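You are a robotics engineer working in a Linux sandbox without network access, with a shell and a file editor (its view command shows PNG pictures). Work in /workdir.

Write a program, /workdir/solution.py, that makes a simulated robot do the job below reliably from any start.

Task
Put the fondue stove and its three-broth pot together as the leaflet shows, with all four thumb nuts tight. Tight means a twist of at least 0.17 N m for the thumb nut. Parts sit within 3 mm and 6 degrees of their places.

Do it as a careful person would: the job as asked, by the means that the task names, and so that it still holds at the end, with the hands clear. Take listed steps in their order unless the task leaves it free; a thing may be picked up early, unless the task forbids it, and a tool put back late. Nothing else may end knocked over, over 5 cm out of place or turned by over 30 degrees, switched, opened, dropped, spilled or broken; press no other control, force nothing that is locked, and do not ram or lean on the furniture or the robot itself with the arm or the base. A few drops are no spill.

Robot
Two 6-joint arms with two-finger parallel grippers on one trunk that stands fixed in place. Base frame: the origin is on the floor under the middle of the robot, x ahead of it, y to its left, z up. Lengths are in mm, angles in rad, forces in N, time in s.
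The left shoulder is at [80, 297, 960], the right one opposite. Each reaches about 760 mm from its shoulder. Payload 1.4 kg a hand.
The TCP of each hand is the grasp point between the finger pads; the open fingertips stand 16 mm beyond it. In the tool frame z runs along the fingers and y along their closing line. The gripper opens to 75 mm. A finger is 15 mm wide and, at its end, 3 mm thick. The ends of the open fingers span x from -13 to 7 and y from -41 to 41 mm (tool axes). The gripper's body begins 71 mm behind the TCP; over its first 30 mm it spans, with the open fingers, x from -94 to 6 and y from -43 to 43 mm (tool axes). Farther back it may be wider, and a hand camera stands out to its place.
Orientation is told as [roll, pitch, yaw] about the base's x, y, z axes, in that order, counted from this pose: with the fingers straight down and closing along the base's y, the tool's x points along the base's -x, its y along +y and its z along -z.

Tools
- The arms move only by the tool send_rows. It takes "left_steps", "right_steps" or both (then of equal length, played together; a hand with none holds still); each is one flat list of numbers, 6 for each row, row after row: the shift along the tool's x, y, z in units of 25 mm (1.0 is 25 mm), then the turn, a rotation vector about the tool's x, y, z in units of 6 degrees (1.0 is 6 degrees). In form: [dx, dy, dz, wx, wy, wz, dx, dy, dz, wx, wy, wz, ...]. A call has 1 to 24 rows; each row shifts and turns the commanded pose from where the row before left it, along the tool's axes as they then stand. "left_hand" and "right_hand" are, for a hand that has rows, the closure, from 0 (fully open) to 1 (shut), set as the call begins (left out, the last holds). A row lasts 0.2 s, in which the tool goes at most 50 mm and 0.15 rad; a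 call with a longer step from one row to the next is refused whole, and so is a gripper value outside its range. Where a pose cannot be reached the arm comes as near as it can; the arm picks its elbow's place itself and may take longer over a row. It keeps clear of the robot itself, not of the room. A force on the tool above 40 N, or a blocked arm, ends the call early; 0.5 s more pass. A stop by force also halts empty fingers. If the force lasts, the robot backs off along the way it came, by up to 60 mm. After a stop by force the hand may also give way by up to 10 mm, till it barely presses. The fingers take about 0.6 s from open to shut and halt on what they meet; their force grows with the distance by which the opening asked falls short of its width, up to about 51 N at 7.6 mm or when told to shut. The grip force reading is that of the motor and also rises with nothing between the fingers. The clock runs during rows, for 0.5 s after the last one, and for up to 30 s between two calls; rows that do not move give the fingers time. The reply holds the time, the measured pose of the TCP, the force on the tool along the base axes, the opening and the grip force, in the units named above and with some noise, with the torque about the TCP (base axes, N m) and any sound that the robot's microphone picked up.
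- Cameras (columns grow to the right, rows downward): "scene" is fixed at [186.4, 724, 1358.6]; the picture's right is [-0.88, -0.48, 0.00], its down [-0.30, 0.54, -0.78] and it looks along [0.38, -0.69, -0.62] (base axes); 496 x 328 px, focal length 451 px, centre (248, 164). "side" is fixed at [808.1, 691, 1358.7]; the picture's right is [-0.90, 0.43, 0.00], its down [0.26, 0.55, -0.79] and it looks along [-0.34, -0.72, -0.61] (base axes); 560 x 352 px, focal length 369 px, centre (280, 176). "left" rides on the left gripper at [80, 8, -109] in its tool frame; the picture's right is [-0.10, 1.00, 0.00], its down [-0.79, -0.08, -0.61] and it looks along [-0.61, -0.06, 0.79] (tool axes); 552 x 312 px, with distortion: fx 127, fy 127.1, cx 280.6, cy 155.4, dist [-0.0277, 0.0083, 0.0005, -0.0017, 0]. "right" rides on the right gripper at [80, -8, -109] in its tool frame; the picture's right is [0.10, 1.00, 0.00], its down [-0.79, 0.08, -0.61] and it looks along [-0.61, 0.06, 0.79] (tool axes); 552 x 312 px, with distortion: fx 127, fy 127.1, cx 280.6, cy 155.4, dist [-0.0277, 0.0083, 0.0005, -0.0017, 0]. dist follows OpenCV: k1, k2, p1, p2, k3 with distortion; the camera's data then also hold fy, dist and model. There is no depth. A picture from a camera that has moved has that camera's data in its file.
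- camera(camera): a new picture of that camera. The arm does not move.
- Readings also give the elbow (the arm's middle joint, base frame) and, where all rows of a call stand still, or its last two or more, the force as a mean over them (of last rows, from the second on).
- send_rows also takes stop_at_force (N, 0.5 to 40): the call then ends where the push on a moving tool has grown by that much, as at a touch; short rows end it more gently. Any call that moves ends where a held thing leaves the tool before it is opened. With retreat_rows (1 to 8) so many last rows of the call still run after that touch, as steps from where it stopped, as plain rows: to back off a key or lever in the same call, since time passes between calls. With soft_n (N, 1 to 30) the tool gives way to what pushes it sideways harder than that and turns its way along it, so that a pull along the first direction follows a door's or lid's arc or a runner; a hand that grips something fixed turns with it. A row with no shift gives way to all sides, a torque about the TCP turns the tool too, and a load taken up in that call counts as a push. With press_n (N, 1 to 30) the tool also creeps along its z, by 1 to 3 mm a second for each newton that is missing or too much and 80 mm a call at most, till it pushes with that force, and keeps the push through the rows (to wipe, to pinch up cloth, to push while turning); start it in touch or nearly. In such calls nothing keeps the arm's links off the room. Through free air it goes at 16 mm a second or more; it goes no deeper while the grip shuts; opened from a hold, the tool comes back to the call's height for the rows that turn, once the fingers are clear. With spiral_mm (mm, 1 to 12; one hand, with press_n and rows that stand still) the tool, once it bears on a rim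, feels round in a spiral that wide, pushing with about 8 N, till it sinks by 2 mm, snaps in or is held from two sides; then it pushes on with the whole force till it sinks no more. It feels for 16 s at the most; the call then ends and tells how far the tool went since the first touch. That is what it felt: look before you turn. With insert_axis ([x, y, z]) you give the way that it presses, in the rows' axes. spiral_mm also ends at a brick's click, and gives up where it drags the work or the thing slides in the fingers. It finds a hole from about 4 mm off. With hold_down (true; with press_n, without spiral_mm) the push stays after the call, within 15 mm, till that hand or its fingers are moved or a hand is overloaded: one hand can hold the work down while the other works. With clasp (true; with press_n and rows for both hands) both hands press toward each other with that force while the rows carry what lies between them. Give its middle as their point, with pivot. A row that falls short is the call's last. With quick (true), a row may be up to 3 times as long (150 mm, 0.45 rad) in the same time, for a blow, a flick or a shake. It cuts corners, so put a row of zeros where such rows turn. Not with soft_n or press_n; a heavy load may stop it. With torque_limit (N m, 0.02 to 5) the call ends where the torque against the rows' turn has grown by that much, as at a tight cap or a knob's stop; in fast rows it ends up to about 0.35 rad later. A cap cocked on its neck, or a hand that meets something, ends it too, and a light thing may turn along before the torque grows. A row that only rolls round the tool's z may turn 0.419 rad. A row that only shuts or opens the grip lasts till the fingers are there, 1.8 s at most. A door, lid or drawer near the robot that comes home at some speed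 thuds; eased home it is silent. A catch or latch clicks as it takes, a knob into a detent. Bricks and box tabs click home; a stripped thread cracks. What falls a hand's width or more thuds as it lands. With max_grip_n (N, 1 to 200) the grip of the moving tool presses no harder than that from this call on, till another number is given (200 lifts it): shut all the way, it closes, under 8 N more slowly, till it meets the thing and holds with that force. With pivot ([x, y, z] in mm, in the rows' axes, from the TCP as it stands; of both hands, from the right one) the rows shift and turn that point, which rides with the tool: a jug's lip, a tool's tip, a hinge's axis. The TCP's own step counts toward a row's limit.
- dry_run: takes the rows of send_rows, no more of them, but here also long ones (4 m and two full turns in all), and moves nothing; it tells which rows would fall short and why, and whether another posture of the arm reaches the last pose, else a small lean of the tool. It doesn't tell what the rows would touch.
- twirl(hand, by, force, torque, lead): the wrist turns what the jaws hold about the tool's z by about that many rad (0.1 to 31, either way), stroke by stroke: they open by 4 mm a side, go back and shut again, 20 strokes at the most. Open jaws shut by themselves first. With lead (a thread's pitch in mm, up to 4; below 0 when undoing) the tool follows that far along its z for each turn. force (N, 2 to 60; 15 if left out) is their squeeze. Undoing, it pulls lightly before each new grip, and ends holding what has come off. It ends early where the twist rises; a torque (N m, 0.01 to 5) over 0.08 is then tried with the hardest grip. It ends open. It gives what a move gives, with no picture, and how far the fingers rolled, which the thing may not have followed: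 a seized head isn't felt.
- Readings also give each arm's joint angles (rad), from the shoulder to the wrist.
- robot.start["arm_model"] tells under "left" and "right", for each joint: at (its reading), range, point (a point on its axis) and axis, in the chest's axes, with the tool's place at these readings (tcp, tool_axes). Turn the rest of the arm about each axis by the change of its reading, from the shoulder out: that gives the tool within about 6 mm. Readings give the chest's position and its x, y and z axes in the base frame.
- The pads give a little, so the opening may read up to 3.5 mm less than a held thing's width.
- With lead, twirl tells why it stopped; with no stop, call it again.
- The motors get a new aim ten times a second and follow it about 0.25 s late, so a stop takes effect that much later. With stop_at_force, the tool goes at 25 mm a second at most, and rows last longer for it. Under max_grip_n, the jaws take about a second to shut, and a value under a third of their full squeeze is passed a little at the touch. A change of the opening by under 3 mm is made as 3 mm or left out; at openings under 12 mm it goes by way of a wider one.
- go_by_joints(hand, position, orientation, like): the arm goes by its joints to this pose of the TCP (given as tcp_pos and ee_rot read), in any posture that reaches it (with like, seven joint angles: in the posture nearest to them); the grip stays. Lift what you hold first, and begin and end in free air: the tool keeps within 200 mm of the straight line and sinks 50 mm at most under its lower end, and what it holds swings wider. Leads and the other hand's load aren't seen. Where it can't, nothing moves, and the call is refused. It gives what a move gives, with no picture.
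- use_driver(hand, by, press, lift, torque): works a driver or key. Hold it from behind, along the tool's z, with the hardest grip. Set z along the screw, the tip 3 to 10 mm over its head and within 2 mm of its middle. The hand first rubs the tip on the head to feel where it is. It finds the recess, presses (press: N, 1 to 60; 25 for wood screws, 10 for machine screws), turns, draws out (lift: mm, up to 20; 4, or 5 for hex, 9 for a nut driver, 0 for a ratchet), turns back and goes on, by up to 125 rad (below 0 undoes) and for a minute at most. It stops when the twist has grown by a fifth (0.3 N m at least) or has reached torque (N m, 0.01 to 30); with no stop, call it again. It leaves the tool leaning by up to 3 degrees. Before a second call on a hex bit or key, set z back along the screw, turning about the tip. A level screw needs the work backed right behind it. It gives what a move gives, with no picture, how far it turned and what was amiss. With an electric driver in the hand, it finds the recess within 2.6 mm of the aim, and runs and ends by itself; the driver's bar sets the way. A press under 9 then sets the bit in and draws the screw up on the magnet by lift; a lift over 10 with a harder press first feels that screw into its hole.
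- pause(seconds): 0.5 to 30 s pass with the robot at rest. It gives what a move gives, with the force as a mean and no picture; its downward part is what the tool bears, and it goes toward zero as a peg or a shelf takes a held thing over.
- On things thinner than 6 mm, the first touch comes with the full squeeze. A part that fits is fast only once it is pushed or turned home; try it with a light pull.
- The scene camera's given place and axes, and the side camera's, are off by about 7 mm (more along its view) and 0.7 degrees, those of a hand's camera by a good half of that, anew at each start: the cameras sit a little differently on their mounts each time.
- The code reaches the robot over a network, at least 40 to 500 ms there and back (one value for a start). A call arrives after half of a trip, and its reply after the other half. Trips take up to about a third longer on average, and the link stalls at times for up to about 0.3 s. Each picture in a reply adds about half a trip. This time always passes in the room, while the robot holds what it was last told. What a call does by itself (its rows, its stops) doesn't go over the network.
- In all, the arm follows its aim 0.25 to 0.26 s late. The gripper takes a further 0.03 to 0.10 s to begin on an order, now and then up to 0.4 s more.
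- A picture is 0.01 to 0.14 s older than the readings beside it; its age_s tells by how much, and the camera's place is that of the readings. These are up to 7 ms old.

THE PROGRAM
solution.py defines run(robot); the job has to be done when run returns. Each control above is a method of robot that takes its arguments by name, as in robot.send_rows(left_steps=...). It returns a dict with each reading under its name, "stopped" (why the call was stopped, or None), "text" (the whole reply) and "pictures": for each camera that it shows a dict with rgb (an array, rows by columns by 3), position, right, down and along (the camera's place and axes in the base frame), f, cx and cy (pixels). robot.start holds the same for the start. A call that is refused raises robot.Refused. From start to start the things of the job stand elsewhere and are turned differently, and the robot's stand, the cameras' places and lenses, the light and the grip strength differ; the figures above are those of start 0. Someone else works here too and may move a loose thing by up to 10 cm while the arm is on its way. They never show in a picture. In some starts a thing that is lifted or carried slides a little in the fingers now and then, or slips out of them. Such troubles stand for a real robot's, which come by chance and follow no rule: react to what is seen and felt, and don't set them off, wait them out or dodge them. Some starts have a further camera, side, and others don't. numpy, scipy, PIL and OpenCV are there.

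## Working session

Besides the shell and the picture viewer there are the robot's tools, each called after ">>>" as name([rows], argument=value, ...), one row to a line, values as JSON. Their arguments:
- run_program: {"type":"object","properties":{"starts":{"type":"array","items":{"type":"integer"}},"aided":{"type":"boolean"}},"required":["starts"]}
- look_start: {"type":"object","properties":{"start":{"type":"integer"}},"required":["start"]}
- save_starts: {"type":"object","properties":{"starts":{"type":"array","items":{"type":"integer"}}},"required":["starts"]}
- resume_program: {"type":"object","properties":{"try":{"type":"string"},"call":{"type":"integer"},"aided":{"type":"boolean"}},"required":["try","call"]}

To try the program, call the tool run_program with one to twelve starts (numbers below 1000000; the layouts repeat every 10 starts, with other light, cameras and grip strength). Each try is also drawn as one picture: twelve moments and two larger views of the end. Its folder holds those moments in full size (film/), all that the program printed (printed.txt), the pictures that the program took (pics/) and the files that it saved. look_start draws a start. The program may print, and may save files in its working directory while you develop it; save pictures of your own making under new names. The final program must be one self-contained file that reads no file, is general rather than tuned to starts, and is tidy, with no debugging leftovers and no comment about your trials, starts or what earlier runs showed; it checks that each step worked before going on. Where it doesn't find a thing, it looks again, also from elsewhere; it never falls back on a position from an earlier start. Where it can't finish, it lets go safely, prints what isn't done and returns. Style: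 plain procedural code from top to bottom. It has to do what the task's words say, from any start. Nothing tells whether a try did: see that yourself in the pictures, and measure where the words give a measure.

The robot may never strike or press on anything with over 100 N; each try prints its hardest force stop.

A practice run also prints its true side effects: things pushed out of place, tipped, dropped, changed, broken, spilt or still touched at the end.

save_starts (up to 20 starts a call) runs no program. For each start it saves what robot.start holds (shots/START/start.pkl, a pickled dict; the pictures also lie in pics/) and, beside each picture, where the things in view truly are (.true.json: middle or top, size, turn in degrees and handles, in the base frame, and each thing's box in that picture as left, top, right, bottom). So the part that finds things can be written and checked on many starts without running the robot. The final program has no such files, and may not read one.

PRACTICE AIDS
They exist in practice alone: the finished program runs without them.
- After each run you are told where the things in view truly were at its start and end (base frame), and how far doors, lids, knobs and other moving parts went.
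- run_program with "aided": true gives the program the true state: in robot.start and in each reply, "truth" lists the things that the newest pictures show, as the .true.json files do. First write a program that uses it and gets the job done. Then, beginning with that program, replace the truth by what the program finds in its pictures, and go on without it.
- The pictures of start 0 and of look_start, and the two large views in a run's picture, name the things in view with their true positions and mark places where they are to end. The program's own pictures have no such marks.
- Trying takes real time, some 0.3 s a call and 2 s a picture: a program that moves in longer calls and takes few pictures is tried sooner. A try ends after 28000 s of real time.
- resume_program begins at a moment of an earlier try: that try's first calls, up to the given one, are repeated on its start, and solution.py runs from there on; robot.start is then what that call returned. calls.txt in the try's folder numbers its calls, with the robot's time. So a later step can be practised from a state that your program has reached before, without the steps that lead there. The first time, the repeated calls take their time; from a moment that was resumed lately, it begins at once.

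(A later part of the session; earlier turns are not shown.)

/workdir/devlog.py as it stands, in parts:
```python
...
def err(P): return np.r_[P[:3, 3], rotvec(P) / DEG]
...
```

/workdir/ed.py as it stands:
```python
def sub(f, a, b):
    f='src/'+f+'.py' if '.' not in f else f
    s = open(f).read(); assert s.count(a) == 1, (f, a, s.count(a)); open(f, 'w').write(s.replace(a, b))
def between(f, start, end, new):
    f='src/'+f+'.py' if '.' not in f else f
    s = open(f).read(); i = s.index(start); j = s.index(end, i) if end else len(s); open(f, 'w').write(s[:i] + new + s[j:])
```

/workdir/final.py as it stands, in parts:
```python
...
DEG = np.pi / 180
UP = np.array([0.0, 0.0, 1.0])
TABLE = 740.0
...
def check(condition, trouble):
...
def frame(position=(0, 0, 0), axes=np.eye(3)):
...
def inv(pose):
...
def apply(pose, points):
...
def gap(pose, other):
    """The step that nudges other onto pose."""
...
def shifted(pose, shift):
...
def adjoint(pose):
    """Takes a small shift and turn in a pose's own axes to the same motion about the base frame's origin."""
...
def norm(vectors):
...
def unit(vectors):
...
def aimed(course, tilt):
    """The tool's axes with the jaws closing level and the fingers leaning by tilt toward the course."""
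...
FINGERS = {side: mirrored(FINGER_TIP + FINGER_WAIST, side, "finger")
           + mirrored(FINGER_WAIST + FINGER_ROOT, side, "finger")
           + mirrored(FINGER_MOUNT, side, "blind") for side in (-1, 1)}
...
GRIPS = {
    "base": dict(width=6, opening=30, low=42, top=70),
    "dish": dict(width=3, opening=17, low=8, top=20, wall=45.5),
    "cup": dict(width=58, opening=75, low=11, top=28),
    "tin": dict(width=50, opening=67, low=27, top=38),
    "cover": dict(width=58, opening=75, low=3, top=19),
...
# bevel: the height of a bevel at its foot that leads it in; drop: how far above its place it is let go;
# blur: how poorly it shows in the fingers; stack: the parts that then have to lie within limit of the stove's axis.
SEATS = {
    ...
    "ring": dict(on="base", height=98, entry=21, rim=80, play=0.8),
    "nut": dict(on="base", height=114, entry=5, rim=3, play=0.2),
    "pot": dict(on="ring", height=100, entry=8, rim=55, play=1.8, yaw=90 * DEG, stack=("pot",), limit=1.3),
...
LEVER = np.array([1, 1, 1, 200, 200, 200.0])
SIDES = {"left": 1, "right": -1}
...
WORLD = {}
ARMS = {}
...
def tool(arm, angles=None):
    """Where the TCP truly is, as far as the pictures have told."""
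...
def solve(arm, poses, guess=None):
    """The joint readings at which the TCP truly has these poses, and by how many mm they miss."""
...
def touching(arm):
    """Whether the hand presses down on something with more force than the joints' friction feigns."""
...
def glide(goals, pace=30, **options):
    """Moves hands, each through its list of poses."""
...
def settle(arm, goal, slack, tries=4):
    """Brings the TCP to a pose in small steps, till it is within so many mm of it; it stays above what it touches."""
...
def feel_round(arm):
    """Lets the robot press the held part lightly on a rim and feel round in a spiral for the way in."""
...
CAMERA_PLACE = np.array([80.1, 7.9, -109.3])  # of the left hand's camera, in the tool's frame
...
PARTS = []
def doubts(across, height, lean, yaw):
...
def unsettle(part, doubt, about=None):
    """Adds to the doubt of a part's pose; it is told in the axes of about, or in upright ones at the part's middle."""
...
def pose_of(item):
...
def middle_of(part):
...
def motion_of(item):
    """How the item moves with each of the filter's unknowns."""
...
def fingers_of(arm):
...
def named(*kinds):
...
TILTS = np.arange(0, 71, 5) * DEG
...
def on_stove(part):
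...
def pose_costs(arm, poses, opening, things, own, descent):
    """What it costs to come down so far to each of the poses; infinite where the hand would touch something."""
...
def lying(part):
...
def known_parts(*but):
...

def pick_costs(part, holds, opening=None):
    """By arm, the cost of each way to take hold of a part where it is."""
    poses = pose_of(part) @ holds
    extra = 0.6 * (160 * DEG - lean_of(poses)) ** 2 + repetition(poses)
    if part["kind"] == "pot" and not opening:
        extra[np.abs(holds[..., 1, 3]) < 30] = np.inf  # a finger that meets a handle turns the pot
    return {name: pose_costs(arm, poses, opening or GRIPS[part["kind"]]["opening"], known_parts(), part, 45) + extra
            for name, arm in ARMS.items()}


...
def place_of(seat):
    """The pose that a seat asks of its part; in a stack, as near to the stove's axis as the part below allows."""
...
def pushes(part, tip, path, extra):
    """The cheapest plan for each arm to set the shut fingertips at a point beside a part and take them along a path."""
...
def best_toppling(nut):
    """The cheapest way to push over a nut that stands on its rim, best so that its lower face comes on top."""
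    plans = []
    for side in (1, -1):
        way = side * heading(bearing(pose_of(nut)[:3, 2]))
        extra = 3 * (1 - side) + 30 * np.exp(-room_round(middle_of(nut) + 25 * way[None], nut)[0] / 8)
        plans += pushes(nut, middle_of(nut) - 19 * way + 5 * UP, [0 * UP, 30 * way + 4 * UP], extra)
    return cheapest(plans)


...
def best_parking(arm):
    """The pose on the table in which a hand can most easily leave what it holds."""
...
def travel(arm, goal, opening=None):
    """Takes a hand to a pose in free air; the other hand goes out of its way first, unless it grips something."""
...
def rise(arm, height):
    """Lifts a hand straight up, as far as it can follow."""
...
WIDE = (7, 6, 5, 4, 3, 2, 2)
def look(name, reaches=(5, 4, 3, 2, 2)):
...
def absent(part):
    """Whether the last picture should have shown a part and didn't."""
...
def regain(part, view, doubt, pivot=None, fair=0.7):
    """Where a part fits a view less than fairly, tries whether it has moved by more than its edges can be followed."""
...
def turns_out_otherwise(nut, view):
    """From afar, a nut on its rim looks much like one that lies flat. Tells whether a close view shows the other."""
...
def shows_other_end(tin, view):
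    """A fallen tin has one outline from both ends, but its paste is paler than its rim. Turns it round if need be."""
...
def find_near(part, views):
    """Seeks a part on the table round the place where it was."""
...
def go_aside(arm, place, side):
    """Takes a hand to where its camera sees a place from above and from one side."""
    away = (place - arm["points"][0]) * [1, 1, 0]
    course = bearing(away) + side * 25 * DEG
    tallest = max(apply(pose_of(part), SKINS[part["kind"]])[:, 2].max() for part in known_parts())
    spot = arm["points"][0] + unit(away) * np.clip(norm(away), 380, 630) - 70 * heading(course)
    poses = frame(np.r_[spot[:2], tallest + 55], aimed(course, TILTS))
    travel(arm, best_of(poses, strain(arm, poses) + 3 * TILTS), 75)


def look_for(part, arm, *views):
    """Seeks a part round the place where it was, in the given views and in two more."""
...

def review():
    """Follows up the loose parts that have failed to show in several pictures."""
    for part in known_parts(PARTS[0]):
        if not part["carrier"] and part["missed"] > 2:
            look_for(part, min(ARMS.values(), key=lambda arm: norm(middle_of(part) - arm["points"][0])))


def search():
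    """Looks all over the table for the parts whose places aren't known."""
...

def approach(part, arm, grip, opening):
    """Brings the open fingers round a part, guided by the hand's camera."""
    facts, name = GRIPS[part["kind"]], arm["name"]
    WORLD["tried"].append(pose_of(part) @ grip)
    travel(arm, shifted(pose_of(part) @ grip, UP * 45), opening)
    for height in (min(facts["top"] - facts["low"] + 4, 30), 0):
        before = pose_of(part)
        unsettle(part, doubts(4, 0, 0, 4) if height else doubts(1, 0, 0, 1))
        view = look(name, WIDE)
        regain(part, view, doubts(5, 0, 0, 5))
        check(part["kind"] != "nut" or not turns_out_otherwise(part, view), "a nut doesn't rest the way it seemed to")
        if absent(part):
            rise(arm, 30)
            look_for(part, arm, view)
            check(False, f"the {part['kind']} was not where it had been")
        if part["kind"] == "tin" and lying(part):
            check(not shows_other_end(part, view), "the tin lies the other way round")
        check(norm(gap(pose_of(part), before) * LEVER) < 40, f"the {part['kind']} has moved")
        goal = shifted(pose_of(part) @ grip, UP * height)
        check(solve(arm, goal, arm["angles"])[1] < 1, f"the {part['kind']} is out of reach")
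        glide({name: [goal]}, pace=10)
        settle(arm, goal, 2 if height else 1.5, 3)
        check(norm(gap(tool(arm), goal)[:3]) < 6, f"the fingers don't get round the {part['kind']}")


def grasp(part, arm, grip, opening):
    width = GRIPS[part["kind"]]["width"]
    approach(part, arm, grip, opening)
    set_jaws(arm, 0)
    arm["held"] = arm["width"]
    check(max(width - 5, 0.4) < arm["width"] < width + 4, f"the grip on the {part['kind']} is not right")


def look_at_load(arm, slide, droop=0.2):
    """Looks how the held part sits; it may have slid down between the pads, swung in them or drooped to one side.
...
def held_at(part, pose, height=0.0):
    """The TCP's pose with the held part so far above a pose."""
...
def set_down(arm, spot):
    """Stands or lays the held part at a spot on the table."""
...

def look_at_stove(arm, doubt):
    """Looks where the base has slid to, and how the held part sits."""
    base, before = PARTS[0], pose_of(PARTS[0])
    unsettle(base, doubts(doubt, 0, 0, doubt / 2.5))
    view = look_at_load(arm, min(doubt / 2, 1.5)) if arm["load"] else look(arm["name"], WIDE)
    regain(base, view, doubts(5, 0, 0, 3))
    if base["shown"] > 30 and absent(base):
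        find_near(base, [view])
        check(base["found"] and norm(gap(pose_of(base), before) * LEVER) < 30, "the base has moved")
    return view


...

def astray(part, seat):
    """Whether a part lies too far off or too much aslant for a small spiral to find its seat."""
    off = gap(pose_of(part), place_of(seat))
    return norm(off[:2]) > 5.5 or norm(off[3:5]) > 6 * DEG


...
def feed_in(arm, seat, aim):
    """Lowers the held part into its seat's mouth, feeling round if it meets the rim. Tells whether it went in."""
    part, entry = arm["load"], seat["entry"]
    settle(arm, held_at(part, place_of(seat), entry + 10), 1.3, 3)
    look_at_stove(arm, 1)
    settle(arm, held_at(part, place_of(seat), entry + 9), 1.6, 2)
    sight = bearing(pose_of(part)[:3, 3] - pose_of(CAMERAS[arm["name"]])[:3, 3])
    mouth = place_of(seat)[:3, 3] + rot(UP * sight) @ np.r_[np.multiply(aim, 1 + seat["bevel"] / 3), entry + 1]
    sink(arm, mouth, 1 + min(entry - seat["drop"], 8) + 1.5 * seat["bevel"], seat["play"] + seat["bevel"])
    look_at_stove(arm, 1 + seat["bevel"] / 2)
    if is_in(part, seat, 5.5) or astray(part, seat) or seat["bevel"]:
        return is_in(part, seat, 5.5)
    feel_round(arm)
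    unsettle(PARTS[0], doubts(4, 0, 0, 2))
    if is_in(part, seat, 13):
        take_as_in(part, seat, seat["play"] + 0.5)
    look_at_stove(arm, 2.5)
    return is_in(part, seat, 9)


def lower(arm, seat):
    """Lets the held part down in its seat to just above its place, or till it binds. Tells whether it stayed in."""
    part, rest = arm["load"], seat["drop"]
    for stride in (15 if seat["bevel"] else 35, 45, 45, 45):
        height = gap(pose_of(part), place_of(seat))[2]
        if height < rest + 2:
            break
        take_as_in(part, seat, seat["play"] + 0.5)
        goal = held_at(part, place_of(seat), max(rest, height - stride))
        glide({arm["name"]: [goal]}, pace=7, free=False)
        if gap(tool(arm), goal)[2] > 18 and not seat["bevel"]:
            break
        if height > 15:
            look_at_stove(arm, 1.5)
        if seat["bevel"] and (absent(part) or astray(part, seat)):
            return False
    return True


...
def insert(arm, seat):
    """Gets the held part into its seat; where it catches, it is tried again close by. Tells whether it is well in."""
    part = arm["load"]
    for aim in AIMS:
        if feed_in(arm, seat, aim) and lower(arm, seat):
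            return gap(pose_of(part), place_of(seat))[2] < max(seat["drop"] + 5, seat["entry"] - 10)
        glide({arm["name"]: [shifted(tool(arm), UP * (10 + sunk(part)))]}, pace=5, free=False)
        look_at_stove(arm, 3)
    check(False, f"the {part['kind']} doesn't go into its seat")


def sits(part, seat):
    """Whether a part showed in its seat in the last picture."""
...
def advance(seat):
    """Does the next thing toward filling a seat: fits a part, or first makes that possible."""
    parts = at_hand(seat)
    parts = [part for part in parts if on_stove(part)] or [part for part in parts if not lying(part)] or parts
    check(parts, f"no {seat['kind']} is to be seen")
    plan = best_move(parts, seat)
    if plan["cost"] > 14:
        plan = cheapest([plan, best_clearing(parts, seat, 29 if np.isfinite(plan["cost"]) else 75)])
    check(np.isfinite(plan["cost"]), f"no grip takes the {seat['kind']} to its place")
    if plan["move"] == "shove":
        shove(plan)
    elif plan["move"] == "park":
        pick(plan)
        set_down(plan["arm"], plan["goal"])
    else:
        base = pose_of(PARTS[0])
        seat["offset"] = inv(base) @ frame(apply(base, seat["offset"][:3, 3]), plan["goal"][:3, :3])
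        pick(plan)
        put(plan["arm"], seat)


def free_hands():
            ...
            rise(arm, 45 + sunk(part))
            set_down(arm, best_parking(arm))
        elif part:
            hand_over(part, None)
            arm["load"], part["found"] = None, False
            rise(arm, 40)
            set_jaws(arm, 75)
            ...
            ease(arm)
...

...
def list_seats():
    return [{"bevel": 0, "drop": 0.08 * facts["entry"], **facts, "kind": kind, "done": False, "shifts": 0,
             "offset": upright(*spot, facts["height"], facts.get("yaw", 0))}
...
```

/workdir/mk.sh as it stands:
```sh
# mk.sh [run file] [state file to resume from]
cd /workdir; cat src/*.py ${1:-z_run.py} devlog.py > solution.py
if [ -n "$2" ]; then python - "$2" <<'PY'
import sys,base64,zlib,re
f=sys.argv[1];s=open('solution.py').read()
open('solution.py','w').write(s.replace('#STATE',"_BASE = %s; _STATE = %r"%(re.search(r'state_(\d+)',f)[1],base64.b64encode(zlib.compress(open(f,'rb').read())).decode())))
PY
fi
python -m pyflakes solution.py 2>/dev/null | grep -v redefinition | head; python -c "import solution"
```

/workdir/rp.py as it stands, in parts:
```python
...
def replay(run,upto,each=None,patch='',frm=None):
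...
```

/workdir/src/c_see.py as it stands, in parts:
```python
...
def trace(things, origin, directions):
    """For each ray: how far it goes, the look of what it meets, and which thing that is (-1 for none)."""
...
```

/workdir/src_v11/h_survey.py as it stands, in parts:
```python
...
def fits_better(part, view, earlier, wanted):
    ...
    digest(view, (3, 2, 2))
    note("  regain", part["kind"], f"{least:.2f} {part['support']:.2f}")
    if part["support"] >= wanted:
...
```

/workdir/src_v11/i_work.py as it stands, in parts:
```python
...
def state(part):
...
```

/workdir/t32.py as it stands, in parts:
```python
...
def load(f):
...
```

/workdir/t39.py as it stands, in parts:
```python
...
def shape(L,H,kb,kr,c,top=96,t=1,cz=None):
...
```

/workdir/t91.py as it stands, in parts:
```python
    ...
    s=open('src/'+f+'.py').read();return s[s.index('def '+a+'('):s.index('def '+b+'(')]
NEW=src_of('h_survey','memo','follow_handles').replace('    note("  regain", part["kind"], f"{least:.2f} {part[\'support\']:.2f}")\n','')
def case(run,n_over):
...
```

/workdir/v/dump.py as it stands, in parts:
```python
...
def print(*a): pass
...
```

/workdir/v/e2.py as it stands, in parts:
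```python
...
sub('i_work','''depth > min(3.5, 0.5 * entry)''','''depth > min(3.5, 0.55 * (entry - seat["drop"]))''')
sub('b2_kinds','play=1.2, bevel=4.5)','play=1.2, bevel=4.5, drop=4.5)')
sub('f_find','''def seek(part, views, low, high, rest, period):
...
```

View /workdir/v/m.png

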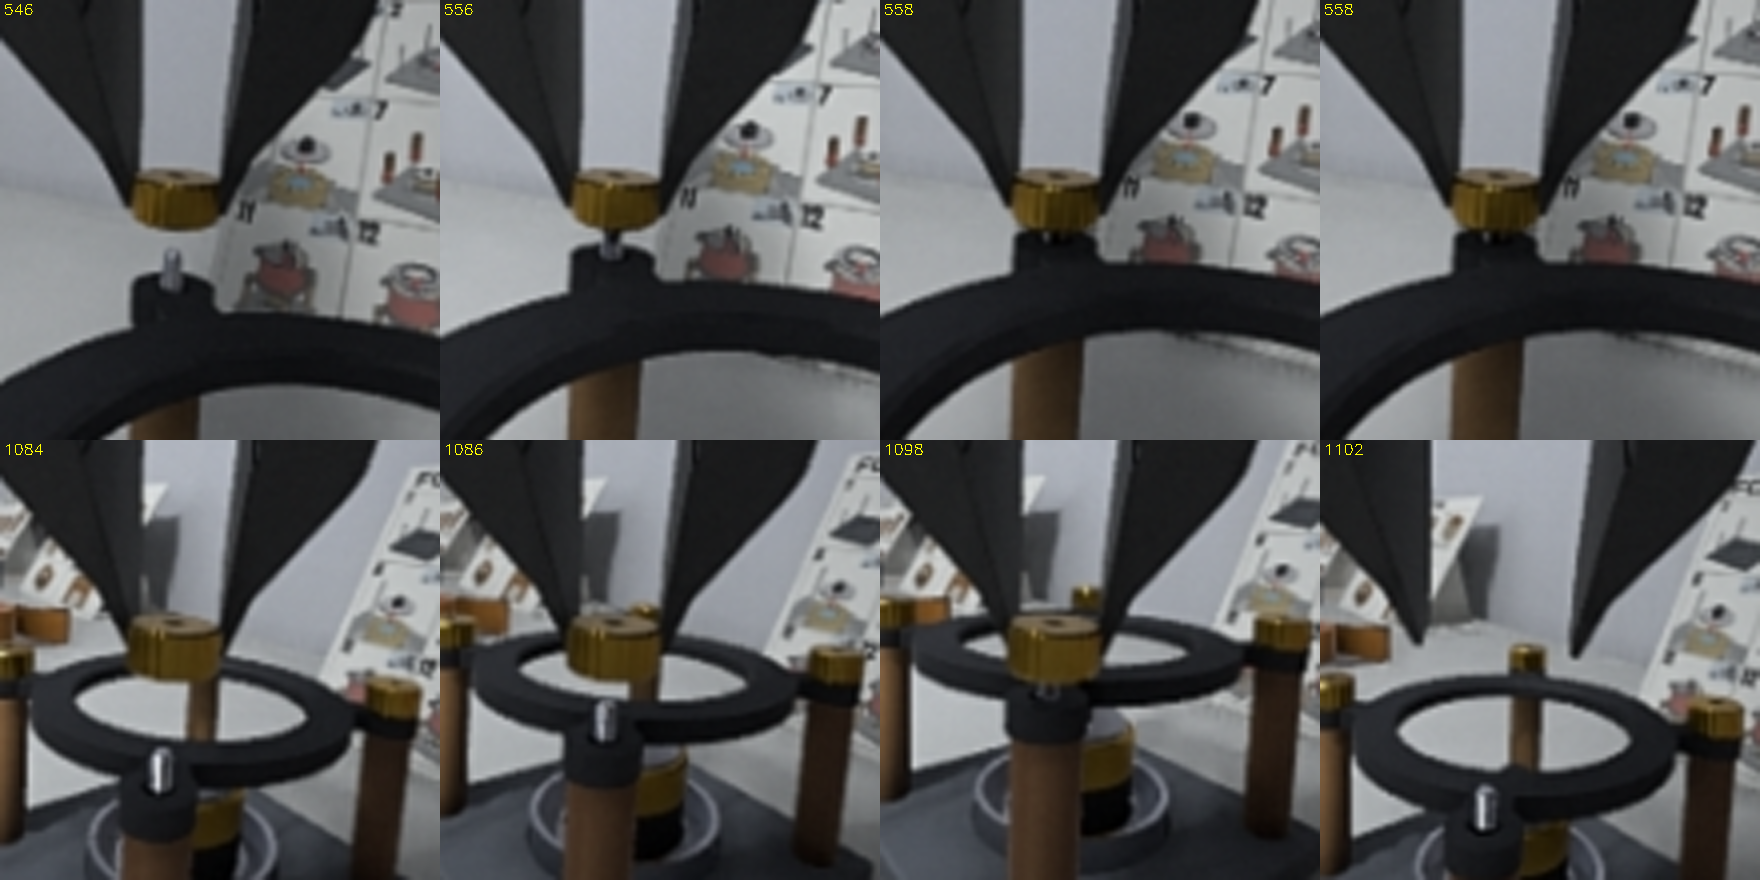

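```bash
cd /workdir; cat > t94.py <<'E'
import glob,re,pickle,numpy as np
np.set_printoptions(precision=1,suppress=True,linewidth=190)
runs=sorted(glob.glob('runs/02[2-5]*/notes.txt')+glob.glob('runs/030*/notes.txt'))
def vec(l): return np.array(re.search(r'\[([^\]]*)\]',l)[1].replace(',',' ').split(),float)
rows=[]
for f in runs:
    cur=None;L=pickle.load(open(f[:-9]+'log.pkl','rb'))
    for l in open(f):
        w=l.split()
        if len(w)<3: continue
        if w[1] in('fit','park'):
            cur=dict(run=f[5:-10],n=w[0],kind=w[2],tilt=int(w[w.index('tilt')+1]),arm='left' if 'left' in w else 'right',hover=[],probe=[],L=L);rows.append(cur)
        elif cur is None: continue
        elif w[1] in('at','shut','lifted'): cur[w[1]]=vec(l);cur[w[1]+'n']=int(w[0]);cur[w[1]+'s']=w[3]
        elif w[1]=='hover': cur['hover'].append((int(w[0]),w[3]))
        elif w[1] in('probe','spiral'): cur['probe'].append(vec(l)[:3])
        elif w[1]=='TROUBLE': cur['trouble']=l.strip()[-30:];cur=None
        elif w[1]=='tighten': cur=None
N=[r for r in rows if r['kind']=='nut' and 'lifted' in r and len(r['hover'])==2]
out=[]
for r in N:
    t=np.radians(r['tilt']);L=r['L'];a=r['arm']
    f=lambda v:np.array([v[2]*np.sin(t)-v[0]*np.cos(t),-(v[2]*np.cos(t)+v[0]*np.sin(t))])
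    P=[np.array(L[n-1][2][a+'_tcp_pos']) for n,_ in r['hover']]+[np.array(L[r['atn']][2][a+'_tcp_pos'])]
    F=[L[n][2][a+'_ft_force'][2] for n in range(r['hover'][1][0]+1,r['atn']+1)]
    out.append((f(r['at'])[1],r,P,F,f))
print(len(out),'touched',sum(max(o[3])>7 for o in out))
print('dz second',np.percentile([o[2][1][2]-o[2][2][2] for o in out],[0,1,5,50,95,100]),'dxy first',np.percentile([np.hypot(*(o[2][1]-o[2][0])[:2]) for o in out],[50,90,95,99,100]))
for up,r,P,F,f in sorted(out,key=lambda o:o[2][1][2]-o[2][2][2])[:12]+[o for o in out if o[1]['run']=='025_start125' and o[1]['n']=='1015']:
    print(r['run'],r['n'],r['tilt'],[h[1] for h in r['hover']],P[1]-P[0],P[2]-P[1],F,'at',f(r['at']),'shut',f(r['shut']),'lift',f(r['lifted']),r['lifteds'],*r['probe'][:2],r.get('trouble',''))
for nm,sel in(('touch',lambda o:max(o[3])>7),('free',lambda o:max(o[3])<=7)):
    S=[o for o in out if sel(o) and o[1]['probe']]
    on=[o[1]['probe'][0][2] for o in S if len(o[1]['probe'])>1]
    print(nm,len(S),'missed',len(on),'on-top z',np.mean(on).round(2),np.std(on).round(2))
E
python t94.py
```

```text
242 touched 80
dz second [ 7.6 10.4 11.9 14.6 16.9 18.5] dxy first [ 3.3  6.8  8.7 16.7 18.7]
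025_start125 1015 45 ['0.78/33', '0.87/37'] [ 12.2  12.7 -28. ] [-3.7 -1.6 -7.6] [9.3, -0.4] at [-0.3  5.2] shut [ 1.1 -4.2] lift [ 1.8 -3.5] 0.86/32 [ 2.1  0.7 -2.6] e nut doesn't sit in its place
024_start103 1283 35 ['1.00/40', '1.00/37'] [  0.4  -1.4 -38.4] [ 1.9 -0.8 -9.7] [8.5, -0.8] at [0. 3.] shut [-0.1 -1.6] lift [-0.4 -1.4] 0.91/27 
025_start119 973 40 ['1.00/43', '0.96/40'] [  1.1   8.  -29.4] [-3.4  0.7 -9.9] [8.5, 4.4, 3.1, 0.9] at [-1.  3.] shut [-0.4 -3.5] lift [-0.9 -3.2] 0.94/31 [ 2.   0.2 -3.8] 
030_start112 1152 35 ['1.00/40', '1.00/38'] [  2.1   2.6 -29.9] [  4.    0.7 -11.2] [9.2, 4.1, 8.8, -1.6] at [1.1 4.9] shut [-0.1 -4.2] lift [-0.1 -3.5] 0.93/28 [ 1.2 -0.2 -5.3] 
030_start83 1453 35 ['1.00/44', '1.00/46'] [  2.3  -2.5 -36.5] [  0.4  -0.6 -11.3] [11.1, -0.5] at [-0.8  1.9] shut [ 1.3 -1.3] lift [ 1.4 -1.4] 0.86/31 [ 0.8 -0.1 -5.1] 
024_start101 786 20 ['1.00/40', '1.00/44'] [  1.4  -0.7 -37.4] [  0.2  -2.5 -11.4] [7.8, 1.7] at [-0.3  1.8] shut [-0.1 -1.8] lift [-0.1 -1.8] 1.00/31 
024_start101 1151 30 ['1.00/41', '1.00/45'] [  4.8   6.2 -37.8] [  0.8   0.8 -11.4] [7.9, 1.2] at [-0.7  1.3] shut [ 0.3 -1. ] lift [ 0.3 -0.8] 1.00/26 [-0.   0.  -4.8] 
030_start109 583 40 ['1.00/44', '0.92/38'] [  4.2  -0.4 -30.5] [  1.    1.9 -11.5] [8.5, 0.3, 0.3, 0.6] at [2.1 3.5] shut [-1.3 -1.7] lift [-1.2 -1.5] 0.90/29 [ 1.9 -0.2 -4.5] 
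024_start106 987 30 ['1.00/41', '1.00/45'] [  4.9   0.1 -29. ] [ -0.2   0.5 -11.6] [9.3, 1.7] at [-0.5  2.5] shut [-0.  -1.8] lift [-0.5 -1.5] 1.00/32 [ 0.7  0.1 -4.5] 
022_start75 969 50 ['1.00/50', '0.89/39'] [-15.3  -3.1 -26.5] [  6.    2.  -11.8] [1.3, 1.4] at [0.1 1.7] shut [-2.5 -2.5] lift [-3.5 -1.8] 0.87/33 [ 1.7  1.1 -0. ] [ 2.   2.8 -4.3] 
024_start94 1348 35 ['1.00/42', '1.00/45'] [  3.4   2.9 -29.5] [ -0.9   1.  -11.8] [8.4, 2.9, -0.3] at [-0.4  4.3] shut [ 1.1 -3.2] lift [ 0.8 -2.8] 0.94/33 [ 2.9  1.  -4.6] 
030_start71 1055 30 ['1.00/40', '1.00/44'] [ -2.6   1.5 -34.1] [ -0.6   0.6 -11.8] [7.9, -0.7] at [-1.6  3.7] shut [ 2.2 -2.5] lift [ 2.1 -2.3] 0.82/34 [ 0.5 -0.1 -4.8] 
025_start125 1015 45 ['0.78/33', '0.87/37'] [ 12.2  12.7 -28. ] [-3.7 -1.6 -7.6] [9.3, -0.4] at [-0.3  5.2] shut [ 1.1 -4.2] lift [ 1.8 -3.5] 0.86/32 [ 2.1  0.7 -2.6] e nut doesn't sit in its place
touch 60 missed 18 on-top z -0.43 0.76
free 129 missed 46 on-top z -0.18 1.2
```

```bash
cd /workdir; awk '$1>=1008 && $1<=1056' runs/025_start125/notes.txt | cut -c1-170; cat show.py | head -30; python pv.py 025_start125 list 1015 1030
```

```text
1011 STOP stopped in row 8 (right hand): the torque grew by the amount asked; the commanded pose is now the measured one
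1011   stroke 8 23.2 49.6 0.05 [-2.0, -0.8, 0.0]
1015   seen 6.0 nut 0.97/34 [-67.2 67. 108.8] base 0.99/81 [560.5 -172.2 0.6]
1015  tight 6.03 nut 0.97/34 [-67.2 67. 108.8]
1015 fit nut [494.2 -239.9 854.] right cost 2.3 tilt 45 
1017   regain nut 0.54 0.78
1017  hover nut 0.78/33 [10.2 11.5 -4.8]
1017   regain nut 0.86 0.63
1019   regain nut 0.76 0.87
1019  hover nut 0.87/37 [-3.6 0. 6.8]
1021  at [-3.5 -0.1 -3.9 -0.1 -0.1 0.1]
1022  width 23.6 50.1
1023   regain nut 0.71 0.68
1023  shut nut 0.59/30 [2.2 0.6 3.7 0.2 0.2 -0.]
1025  lifted nut 0.86/32 [1.2 0.7 3.7 0.2 0.4 0.] 23.6 [2.0, 1.1, -2.6]
1028  over nut 0.66/23 base 0.95/126 [1.3 -1.5 29.2 -0.3 -0.2 -0.1]
1030   above nut 0.91/23 [0.8 -1.1 10.5 -0. 0.2 -0.4]
1041   sunk nut 0.91/23 [1.7 1.2 -3.3 0.6 1.6 -0.3]
1042  probe nut 0.81/27 [2.1 0.7 -2.6 0.5 1.5 -0.3]
1046   regain nut 0.37 0.43
1046  left nut 0.43/29 [5. -10.7 -0. -19.1 3.5 -10.3] base 0.95/107 [559.9 -174.3 0.5]
1048   regain nut 0.49 0.45
1048  left nut 0.37/22 [4.9 -11.3 -0.1 -19.3 3.6 -10.3] base 0.97/71 [559.8 -174.8 0.5]
1050   regain nut 0.19 0.74
1050  left nut 0.74/20 [-5.4 -2.3 -12.2 -16.7 7.2 -7.1] base 0.94/67 [559.5 -174. 0.4]
1054    finds nut 0.65 [ 409. -297.  746.] 0; 0.48 [ 409. -295.  752.] 90; 0.12 [ 493. -239.  861.] 0; 0.20 [ 571. -151.  820.] 40;
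1054   find near nut 0.65 [-80. -54.7] lean 0
1054    TRUE ([422.0, -292.0, 746.0], 0) believed [410. -297. 746.] 0 True 1.00
1054 TROUBLE the nut doesn't sit in its place 
1054 fit nut [493.3 -241.5 854.] right cost 1.1 tilt 25 
1056  hover nut 1.00/40 [-0.3 -0.2 -0.]
# show.py run scale cols n[:l,t,r,b] ...   overlays of the believed scene on the pictures of calls n (crop in the turned picture); n- = no overlay
exec(open('dev.py').read())
run,s,cols=sys.argv[1],float(sys.argv[2]),int(sys.argv[3]);run=os.path.basename(glob.glob(f'runs/{run}*')[0])
L=loadlog(run);S=pickle.load(open(f'runs/{run}/seen.pkl','rb'));ims=[];crop=None
def logged(n):
    v=make_view(next(iter(L[n][2]['pictures'].values())));v['pose']=S[n]['pose']
    return v,[dict(kind=k,pose=P,shape=SHAPES[k] if k!='finger' else FINGERS[1 if y>0 else -1]) for k,P,_,_,y in S[n]['things']]
for a in sys.argv[4:]:
    a,_,c=a.partition(':');n=max(k for k in S if k<=int(a.rstrip('-')));crop=[int(int(x)*s) for x in c.split(',')] if c else crop
    v,T=logged(n);im=draw(v,None if a[-1]=='-' else T,s)
    if crop: im=im[crop[1]:crop[3],crop[0]:crop[2]].copy()
    cv2.putText(im,str(n),(3,14),0,.5,(0,255,255));ims.append(im)
grid(ims,cols)
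1015 1668.5 R [499 -98 915] c61 t28; 1017 1674.4 R [415 230 808] c50 t48; 1019 1677.0 R [426 242 779] c45 t48; 1023 1681.2 R [422 241 772] c52 t48; 1025 1683.1 R [420 240 804] c52 t47; 1028 1692.4 R [ 500 -243  907] c40 t47; 1030 1694.3 R [ 499 -241  893] c40 t47; 
```

```bash
cd /workdir; python show.py 025_start125 6 3 1017:235,135,325,215 1019 1023 1025 1030 1042 2>&1 | tail -3; ls -t v/*.png | head -2; cat > t95.py <<'E'
exec(open('rp.py').read())
patch='''
_digest=digest
def digest(view,reaches=(5,4,3,2,2)):
    _digest(view,reaches)
    if R.n>1015:
        nut=min(named('nut'),key=lambda p:norm(middle_of(p)-tool(ARMS['right'])[:3,3]));a=ARMS['right']
        H=motion_of(nut)-motion_of(a);A=inv(adjoint(frame(middle_of(nut))));C=A@H@WORLD['cov']@H.T@A.T
        print(R.n,reaches,'nut',middle_of(nut),f"{nut['support']:.2f}",'tool',tool(a)[:3,3],'rel',middle_of(nut)-tool(a)[:3,3],'sd',np.sqrt(np.diag(C))[:3],[(p['kind'],int(p['shown'])) for p in known_parts() if p['shown']>3])
'''
replay('025_start125',1031,patch=patch,frm=1016)
E
python t95.py
```

```text
v/m.png
v/m1.png
1017 (7, 6, 5, 4, 3, 2, 2) nut [426.8 222.1 746.5] 0.42 tool [416.5 214.5 801.2] rel [ 10.3   7.6 -54.7] sd [1.5 2.1 1.1] [('nut', 39)]
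1017 (3, 2, 2) nut [434.3 232.6 746.5] 0.78 tool [416.7 214.7 800.6] rel [ 17.6  17.9 -54.1] sd [1.5 2.1 1. ] [('nut', 33)]
1017 (3, 2, 2) nut [428.1 223.7 752.5] 0.63 tool [416.6 214.6 800.4] rel [ 11.4   9.1 -47.9] sd [1.1 1.5 0.8] [('nut', 43)]
1019 (7, 6, 5, 4, 3, 2, 2) nut [432.  233.3 746.5] 0.64 tool [429.5 227.1 770.9] rel [  2.4   6.1 -24.4] sd [1.5 1.8 0.7] [('nut', 40)]
1019 (3, 2, 2) nut [430.7 232.6 746.5] 0.87 tool [429.7 227.3 770.3] rel [  1.1   5.4 -23.8] sd [1.5 1.8 0.6] [('nut', 37)]
1023 (5, 4, 3, 2, 2) nut [430.4 233.4 746.6] 0.59 tool [425.3 225.9 762.1] rel [  5.1   7.5 -15.5] sd [1.3 1.9 0.6] [('nut', 30)]
1023 (3, 2, 2) nut [431.2 234.4 746.7] 0.68 tool [425.3 225.9 762. ] rel [  5.9   8.6 -15.4] sd [1.3 1.9 0.5] [('nut', 31)]
1025 (7, 6, 5, 4, 3, 2, 2) nut [428.5 232.6 779.9] 0.86 tool [423.2 224.6 794.7] rel [  5.3   7.9 -14.9] sd [1.2 1.8 0.6] [('nut', 32)]
1028 (7, 6, 5, 4, 3, 2, 2) nut [ 494.9 -244.1  889.7] 0.66 tool [ 487.9 -251.   904.7] rel [  7.    6.9 -14.9] sd [1.5 1.4 0.5] [('base', 126), ('pot', 127), ('ring', 152), ('cover', 8), ('dish', 36), ('guard', 12), ('leg', 35), ('leg', 50), ('leg', 12), ('leg', 35), ('nut', 22), ('nut', 20), ('nut', 21)]
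1030 (4, 3, 2, 2) nut [ 494.6 -242.   876. ] 0.91 tool [ 487.4 -249.3  890.7] rel [  7.2   7.3 -14.7] sd [1.4 1.3 0.5] [('base', 127), ('pot', 127), ('ring', 127), ('cover', 12), ('snuffer', 6), ('dish', 35), ('guard', 14), ('leg', 36), ('leg', 51), ('leg', 4), ('leg', 36), ('nut', 8), ('nut', 22), ('nut', 18), ('nut', 19)]
```

View /workdir/v/m.png

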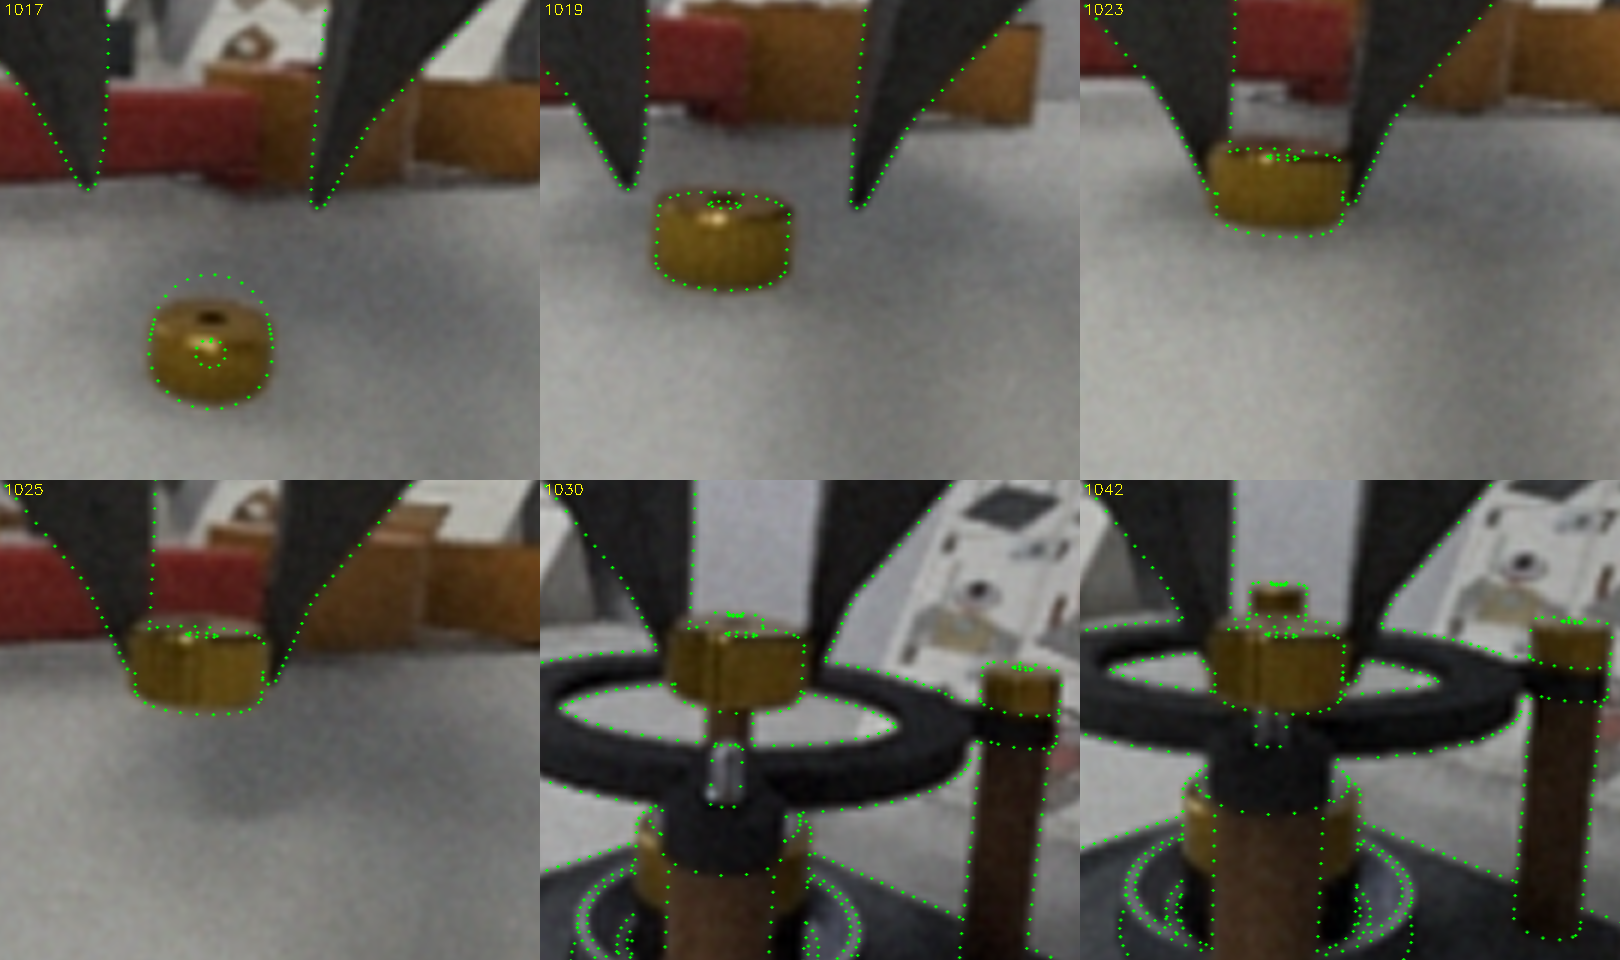

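```bash
cd /workdir; cat > e1.py <<'E'
exec(open('ed.py').read())
sub('h_survey','''    note("  regain", part["kind"], f"{least:.2f} {part['support']:.2f}")''','''    note("  regain", part["kind"], f"{wanted:.2f} {part['support']:.2f}")''')
# keep looks away from the table's ends
sub('h_survey','''    poses = frame(np.r_[spot[:2], tallest + 55], aimed(course, TILTS))
''','''    spot[1] = np.clip(spot[1], WORLD["patch"][0][1] + 120, WORLD["patch"][1][1] - 40)
    poses = frame(np.r_[spot[:2], tallest + 55], aimed(course, TILTS))
''')
sub('h_survey','''    """Takes a hand to where its camera sees a place from above and from one side."""''','''    """Takes a hand to where its camera sees a place from above and from one side; it stays over the parts' patch."""''')
# fingertips on the table
between('i_work','def approach(','def grasp(','''def meets_table_early(arm):
    """Whether the fingertips touch the table while they are believed a few mm above it; the belief is then mended."""
    tips = np.concatenate([apply(finger["pose"], FINGERS[side][0]["corners"])
                           for side, finger in zip((-1, 1), fingers_of(arm))])
    height = tips[:, 2].min() - TABLE
    note("  tips", f"{height:.1f}", touching(arm))
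    if not (touching(arm) and 2.5 < height < 8):
        return False
    arm["play"] = arm["play"] @ frame(-(height - 0.5) * tool(arm)[2, :3])
    return True


def approach(part, arm, grip, opening):
    """Brings the open fingers round a part, guided by the hand's camera."""
    facts, name = GRIPS[part["kind"]], arm["name"]
    WORLD["tried"].append(pose_of(part) @ grip)
    travel(arm, shifted(pose_of(part) @ grip, UP * 45), opening)
    hover = min(facts["top"] - facts["low"] + 4, 30)
    heights = [hover, 0]
    for height in heights:
        before = pose_of(part)
        unsettle(part, doubts(4, 0, 0, 4) if height else doubts(1, 0, 0, 1))
        view = look(name, WIDE)
        regain(part, view, doubts(5, 0, 0, 5))
        note(" hover", state(part), gap(pose_of(part), before)[[0, 1, 5]] * [1, 1, 1 / DEG])
        check(part["kind"] != "nut" or not turns_out_otherwise(part, view), "a nut doesn't rest the way it seemed to")
        if absent(part):
            rise(arm, 30)
            look_for(part, arm, view)
            check(False, f"the {part['kind']} was not where it had been")
        if part["kind"] == "tin" and lying(part):
            check(not shows_other_end(part, view), "the tin lies the other way round")
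        check(norm(gap(pose_of(part), before) * LEVER) < 40, f"the {part['kind']} has moved")
        goal = shifted(pose_of(part) @ grip, UP * height)
        check(solve(arm, goal, arm["angles"])[1] < 1, f"the {part['kind']} is out of reach")
        glide({name: [goal]}, pace=10)
        if not height and len(heights) < 6 and part["kind"] == "nut" and meets_table_early(arm):
            rise(arm, hover + 15)
            unsettle(part, doubts(6, 0, 0, 0))
            heights += [hover, 0]
            continue
        settle(arm, goal, 2 if height else 1.5, 3)
        check(norm(gap(tool(arm), goal)[:3]) < 6, f"the fingers don't get round the {part['kind']}")
    note(" at", err(inv(grip) @ inv(pose_of(part)) @ tool(arm)))


''')
between('i_work','def look_at_stove(','def astray(','''def look_at_stove(arm, doubt, pushed=True):
    """Looks where the base has slid to, and how the held part sits.

    At times only its thin rods show; they are faint, so unless it was pushed a poor fit doesn't mean that it moved."""
    base, before = PARTS[0], pose_of(PARTS[0])
    unsettle(base, doubts(doubt, 0, 0, doubt / 2.5))
    view = look_at_load(arm, min(doubt / 2, 1.5)) if arm["load"] else look(arm["name"], WIDE)
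    if pushed or base["shown"] > 60 or base["support"] < 0.15:
        regain(base, view, doubts(5, 0, 0, 3))
        if base["shown"] > 30 and absent(base):
            find_near(base, [view])
            check(base["found"] and norm(gap(pose_of(base), before) * LEVER) < 30, "the base has moved")
    return view


def is_in(part, seat, slack, margin=0):
    """Whether the foot of a part is all round inside the mouth of its seat, and within so many mm of its axis."""
    off, entry = gap(pose_of(part), place_of(seat)), seat["entry"]
    depth = entry - seat["bevel"] - off[2] - min(entry / 12, 1) * seat["rim"] * norm(off[3:5])
    return norm(off[:2]) < slack and depth > min(3.5, 0.55 * (entry - seat["drop"])) + margin


''')
sub('i_work','''    settle(arm, held_at(part, place_of(seat), entry + 10), 1.3, 3)
    look_at_stove(arm, 1)
''','''    settle(arm, held_at(part, place_of(seat), entry + 10), 1.3, 3)
    look_at_stove(arm, 1, pushed=False)
''')
sub('i_work','''    if is_in(part, seat, 5.5) or astray(part, seat) or seat["bevel"]:
        return is_in(part, seat, 5.5)
    feel_round(arm)
''','''    if is_in(part, seat, 5.5, seat["margin"]) or astray(part, seat) or seat["bevel"]:
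        return is_in(part, seat, 5.5, seat["margin"])
    height = pose_of(part)[2, 3]
    feel_round(arm)
    margin = seat["margin"] * (height - pose_of(part)[2, 3] < 2)
''')
sub('i_work','''    if is_in(part, seat, 13):
''','''    if is_in(part, seat, 13, margin):
''')
sub('i_work','''    return is_in(part, seat, 9)
''','''    return is_in(part, seat, 9, margin)
''')
sub('i_work','''        if gap(tool(arm), goal)[2] > 18 and not seat["bevel"]:
            break
''','''        check(gap(tool(arm), goal)[2] < 18 or seat["bevel"], f"the {part['kind']} sticks on its way down")
''')
sub('i_work','''    """Lets the held part down in its seat to just above its place, or till it binds. Tells whether it stayed in."""''','''    """Lets the held part down in its seat to just above its place. Tells whether it stayed in."""''')
sub('i_work','''    look_at_stove(arm, 3)
    note(" over"''','''    look_at_stove(arm, 3, pushed=False)
    note(" over"''')
sub('i_work','''            set_down(arm, best_parking(arm))
''','''            set_down(arm, best_parking(arm))
            if PARTS[0]["found"]:
                go_aside(arm, middle_of(PARTS[0]), SIDES[arm["name"]])
                look_at_stove(arm, 5)
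''')
sub('i_work','''    check(np.isfinite(plan["cost"]), f"no grip takes the {seat['kind']} to its place")
''','''    if not np.isfinite(plan["cost"]):
        for part in parts:
            if not on_stove(part):
                look_for(part, nearest_arm(middle_of(part)))
        check(False, f"no grip takes the {seat['kind']} to its place")
''')
sub('h_survey','''            look_for(part, min(ARMS.values(), key=lambda arm: norm(middle_of(part) - arm["points"][0])))
''','''            look_for(part, nearest_arm(middle_of(part)))
''')
sub('h_survey','''def review():''','''def nearest_arm(place):
    return min(ARMS.values(), key=lambda arm: norm(place - arm["points"][0]))


def review():''')
sub('i_work','''    return [{"bevel": 0, "drop"''','''    return [{"bevel": 0, "margin": 0, "drop"''')
sub('b2_kinds','''"nut": dict(on="base", height=114, entry=5, rim=3, play=0.2),''','''"nut": dict(on="base", height=114, entry=5, rim=3, play=0.2, margin=1),''')
sub('b2_kinds','''# blur: how poorly it shows in the fingers; stack: the parts that then have to lie within limit of the stove's axis.''','''# margin: how much deeper than other parts it has to show, to count as in though it wasn't felt to sink;
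# blur: how poorly it shows in the fingers; stack: the parts that then have to lie within limit of the stove's axis.''')
sub('g_plan','''def pick_costs(''','''def hidden(part, poses):
    """Whether, at each of the TCP's poses, what stands on the base would hide a part from the hand's camera."""
    things = [{**other, "pose": pose_of(other)} for other in known_parts(part, PARTS[0]) if on_stove(other)]
    sights = poses[..., :3, :3] @ (CAMERA_PLACE * [1, 0, 1]) + poses[..., :3, 3] - middle_of(part)
    return trace(things, middle_of(part), unit(sights).reshape(-1, 3))[0].reshape(sights.shape[:-1]) < norm(sights)


def pick_costs(''')
sub('g_plan','''    return {name: pose_costs(arm, poses, opening or''','''    if part["kind"] == "nut" and not on_stove(part):
        extra += 6 * hidden(part, shifted(poses, 15 * UP)) + 4 * hidden(part, shifted(poses, 45 * UP))
    return {name: pose_costs(arm, poses, opening or''')
sub('g_plan','''        plans += pushes(nut, middle_of(nut) - 19 * way + 5 * UP, [0 * UP, 30 * way + 4 * UP], extra)
''','''        plans += pushes(nut, middle_of(nut) - 19 * way + 5 * UP, [0 * UP, 30 * way + 4 * UP], extra)
        plans += pushes(nut, middle_of(nut) - 17 * way + 8 * UP, [0 * UP, 28 * way + UP], extra + 4)
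''')
E
python e1.py; bash mk.sh; cat > t96.py <<'E'
exec(open('rp.py').read())
import sys
new=''.join(open(f'src/{f}.py').read() for f in('i_work',));new=new[new.index('def meets_table_early'):new.index('def approach')]
for SZ in (0,1.5,2.5,4):
    patch=new+'''
_digest=digest
def digest(view,reaches=(5,4,3,2,2)):
    if R.n==1017 and len(reaches)>3:
        a=ARMS['right'];u=tool(a)[2,:3]*SZ;WORLD['cov'][np.ix_(a['slot'][6:9],a['slot'][6:9])]+=np.outer(u,u)
    _digest(view,reaches)
    if R.n>1015:
        nut=min(named('nut'),key=lambda p:norm(middle_of(p)-tool(ARMS['right'])[:3,3]));a=ARMS['right']
        print(R.n,len(reaches),'nut',middle_of(nut),f"{nut['support']:.2f}",'tool',tool(a)[:3,3],'rel',middle_of(nut)-tool(a)[:3,3])
def note(*a):
    if 'tips' in a[0]: print(*a)
'''
    def each(n,name,k):
        if n==1021: print(meets_table_early(ARMS['right']))
    print('SZ',SZ);replay('025_start125',1022,each=each,patch=patch,frm=1016)
E
python t96.py
```

```text
SZ 0
1017 7 nut [426.8 222.1 746.5] 0.42 tool [416.5 214.5 801.2] rel [ 10.3   7.6 -54.7]
1017 3 nut [434.3 232.6 746.5] 0.78 tool [416.7 214.7 800.6] rel [ 17.6  17.9 -54.1]
1017 3 nut [428.1 223.7 752.5] 0.63 tool [416.6 214.6 800.4] rel [ 11.4   9.1 -47.9]
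1019 7 nut [432.  233.3 746.5] 0.64 tool [429.5 227.1 770.9] rel [  2.4   6.1 -24.4]
1019 3 nut [430.7 232.6 746.5] 0.87 tool [429.7 227.3 770.3] rel [  1.1   5.4 -23.8]
  tips 4.0 True
True
SZ 1.5
1017 7 nut [426.5 221.7 746.5] 0.42 tool [416.5 214.6 800.9] rel [ 10.    7.2 -54.4]
1017 3 nut [433.6 231.5 746.5] 0.99 tool [416.7 214.8 800. ] rel [ 16.9  16.7 -53.5]
replay diverged at 1019
SZ 2.5
1017 7 nut [426.3 221.4 746.5] 0.42 tool [416.6 214.6 800.6] rel [  9.7   6.8 -54.1]
1017 3 nut [433.2 230.9 746.5] 0.99 tool [416.8 214.8 799.6] rel [ 16.3  16.1 -53.1]
replay diverged at 1019
SZ 4
1017 7 nut [426.1 221.1 746.5] 0.42 tool [416.6 214.7 800.5] rel [  9.5   6.5 -54. ]
1017 3 nut [432.8 230.3 746.5] 0.99 tool [416.8 214.9 799.4] rel [ 16.   15.4 -52.9]
replay diverged at 1019
```

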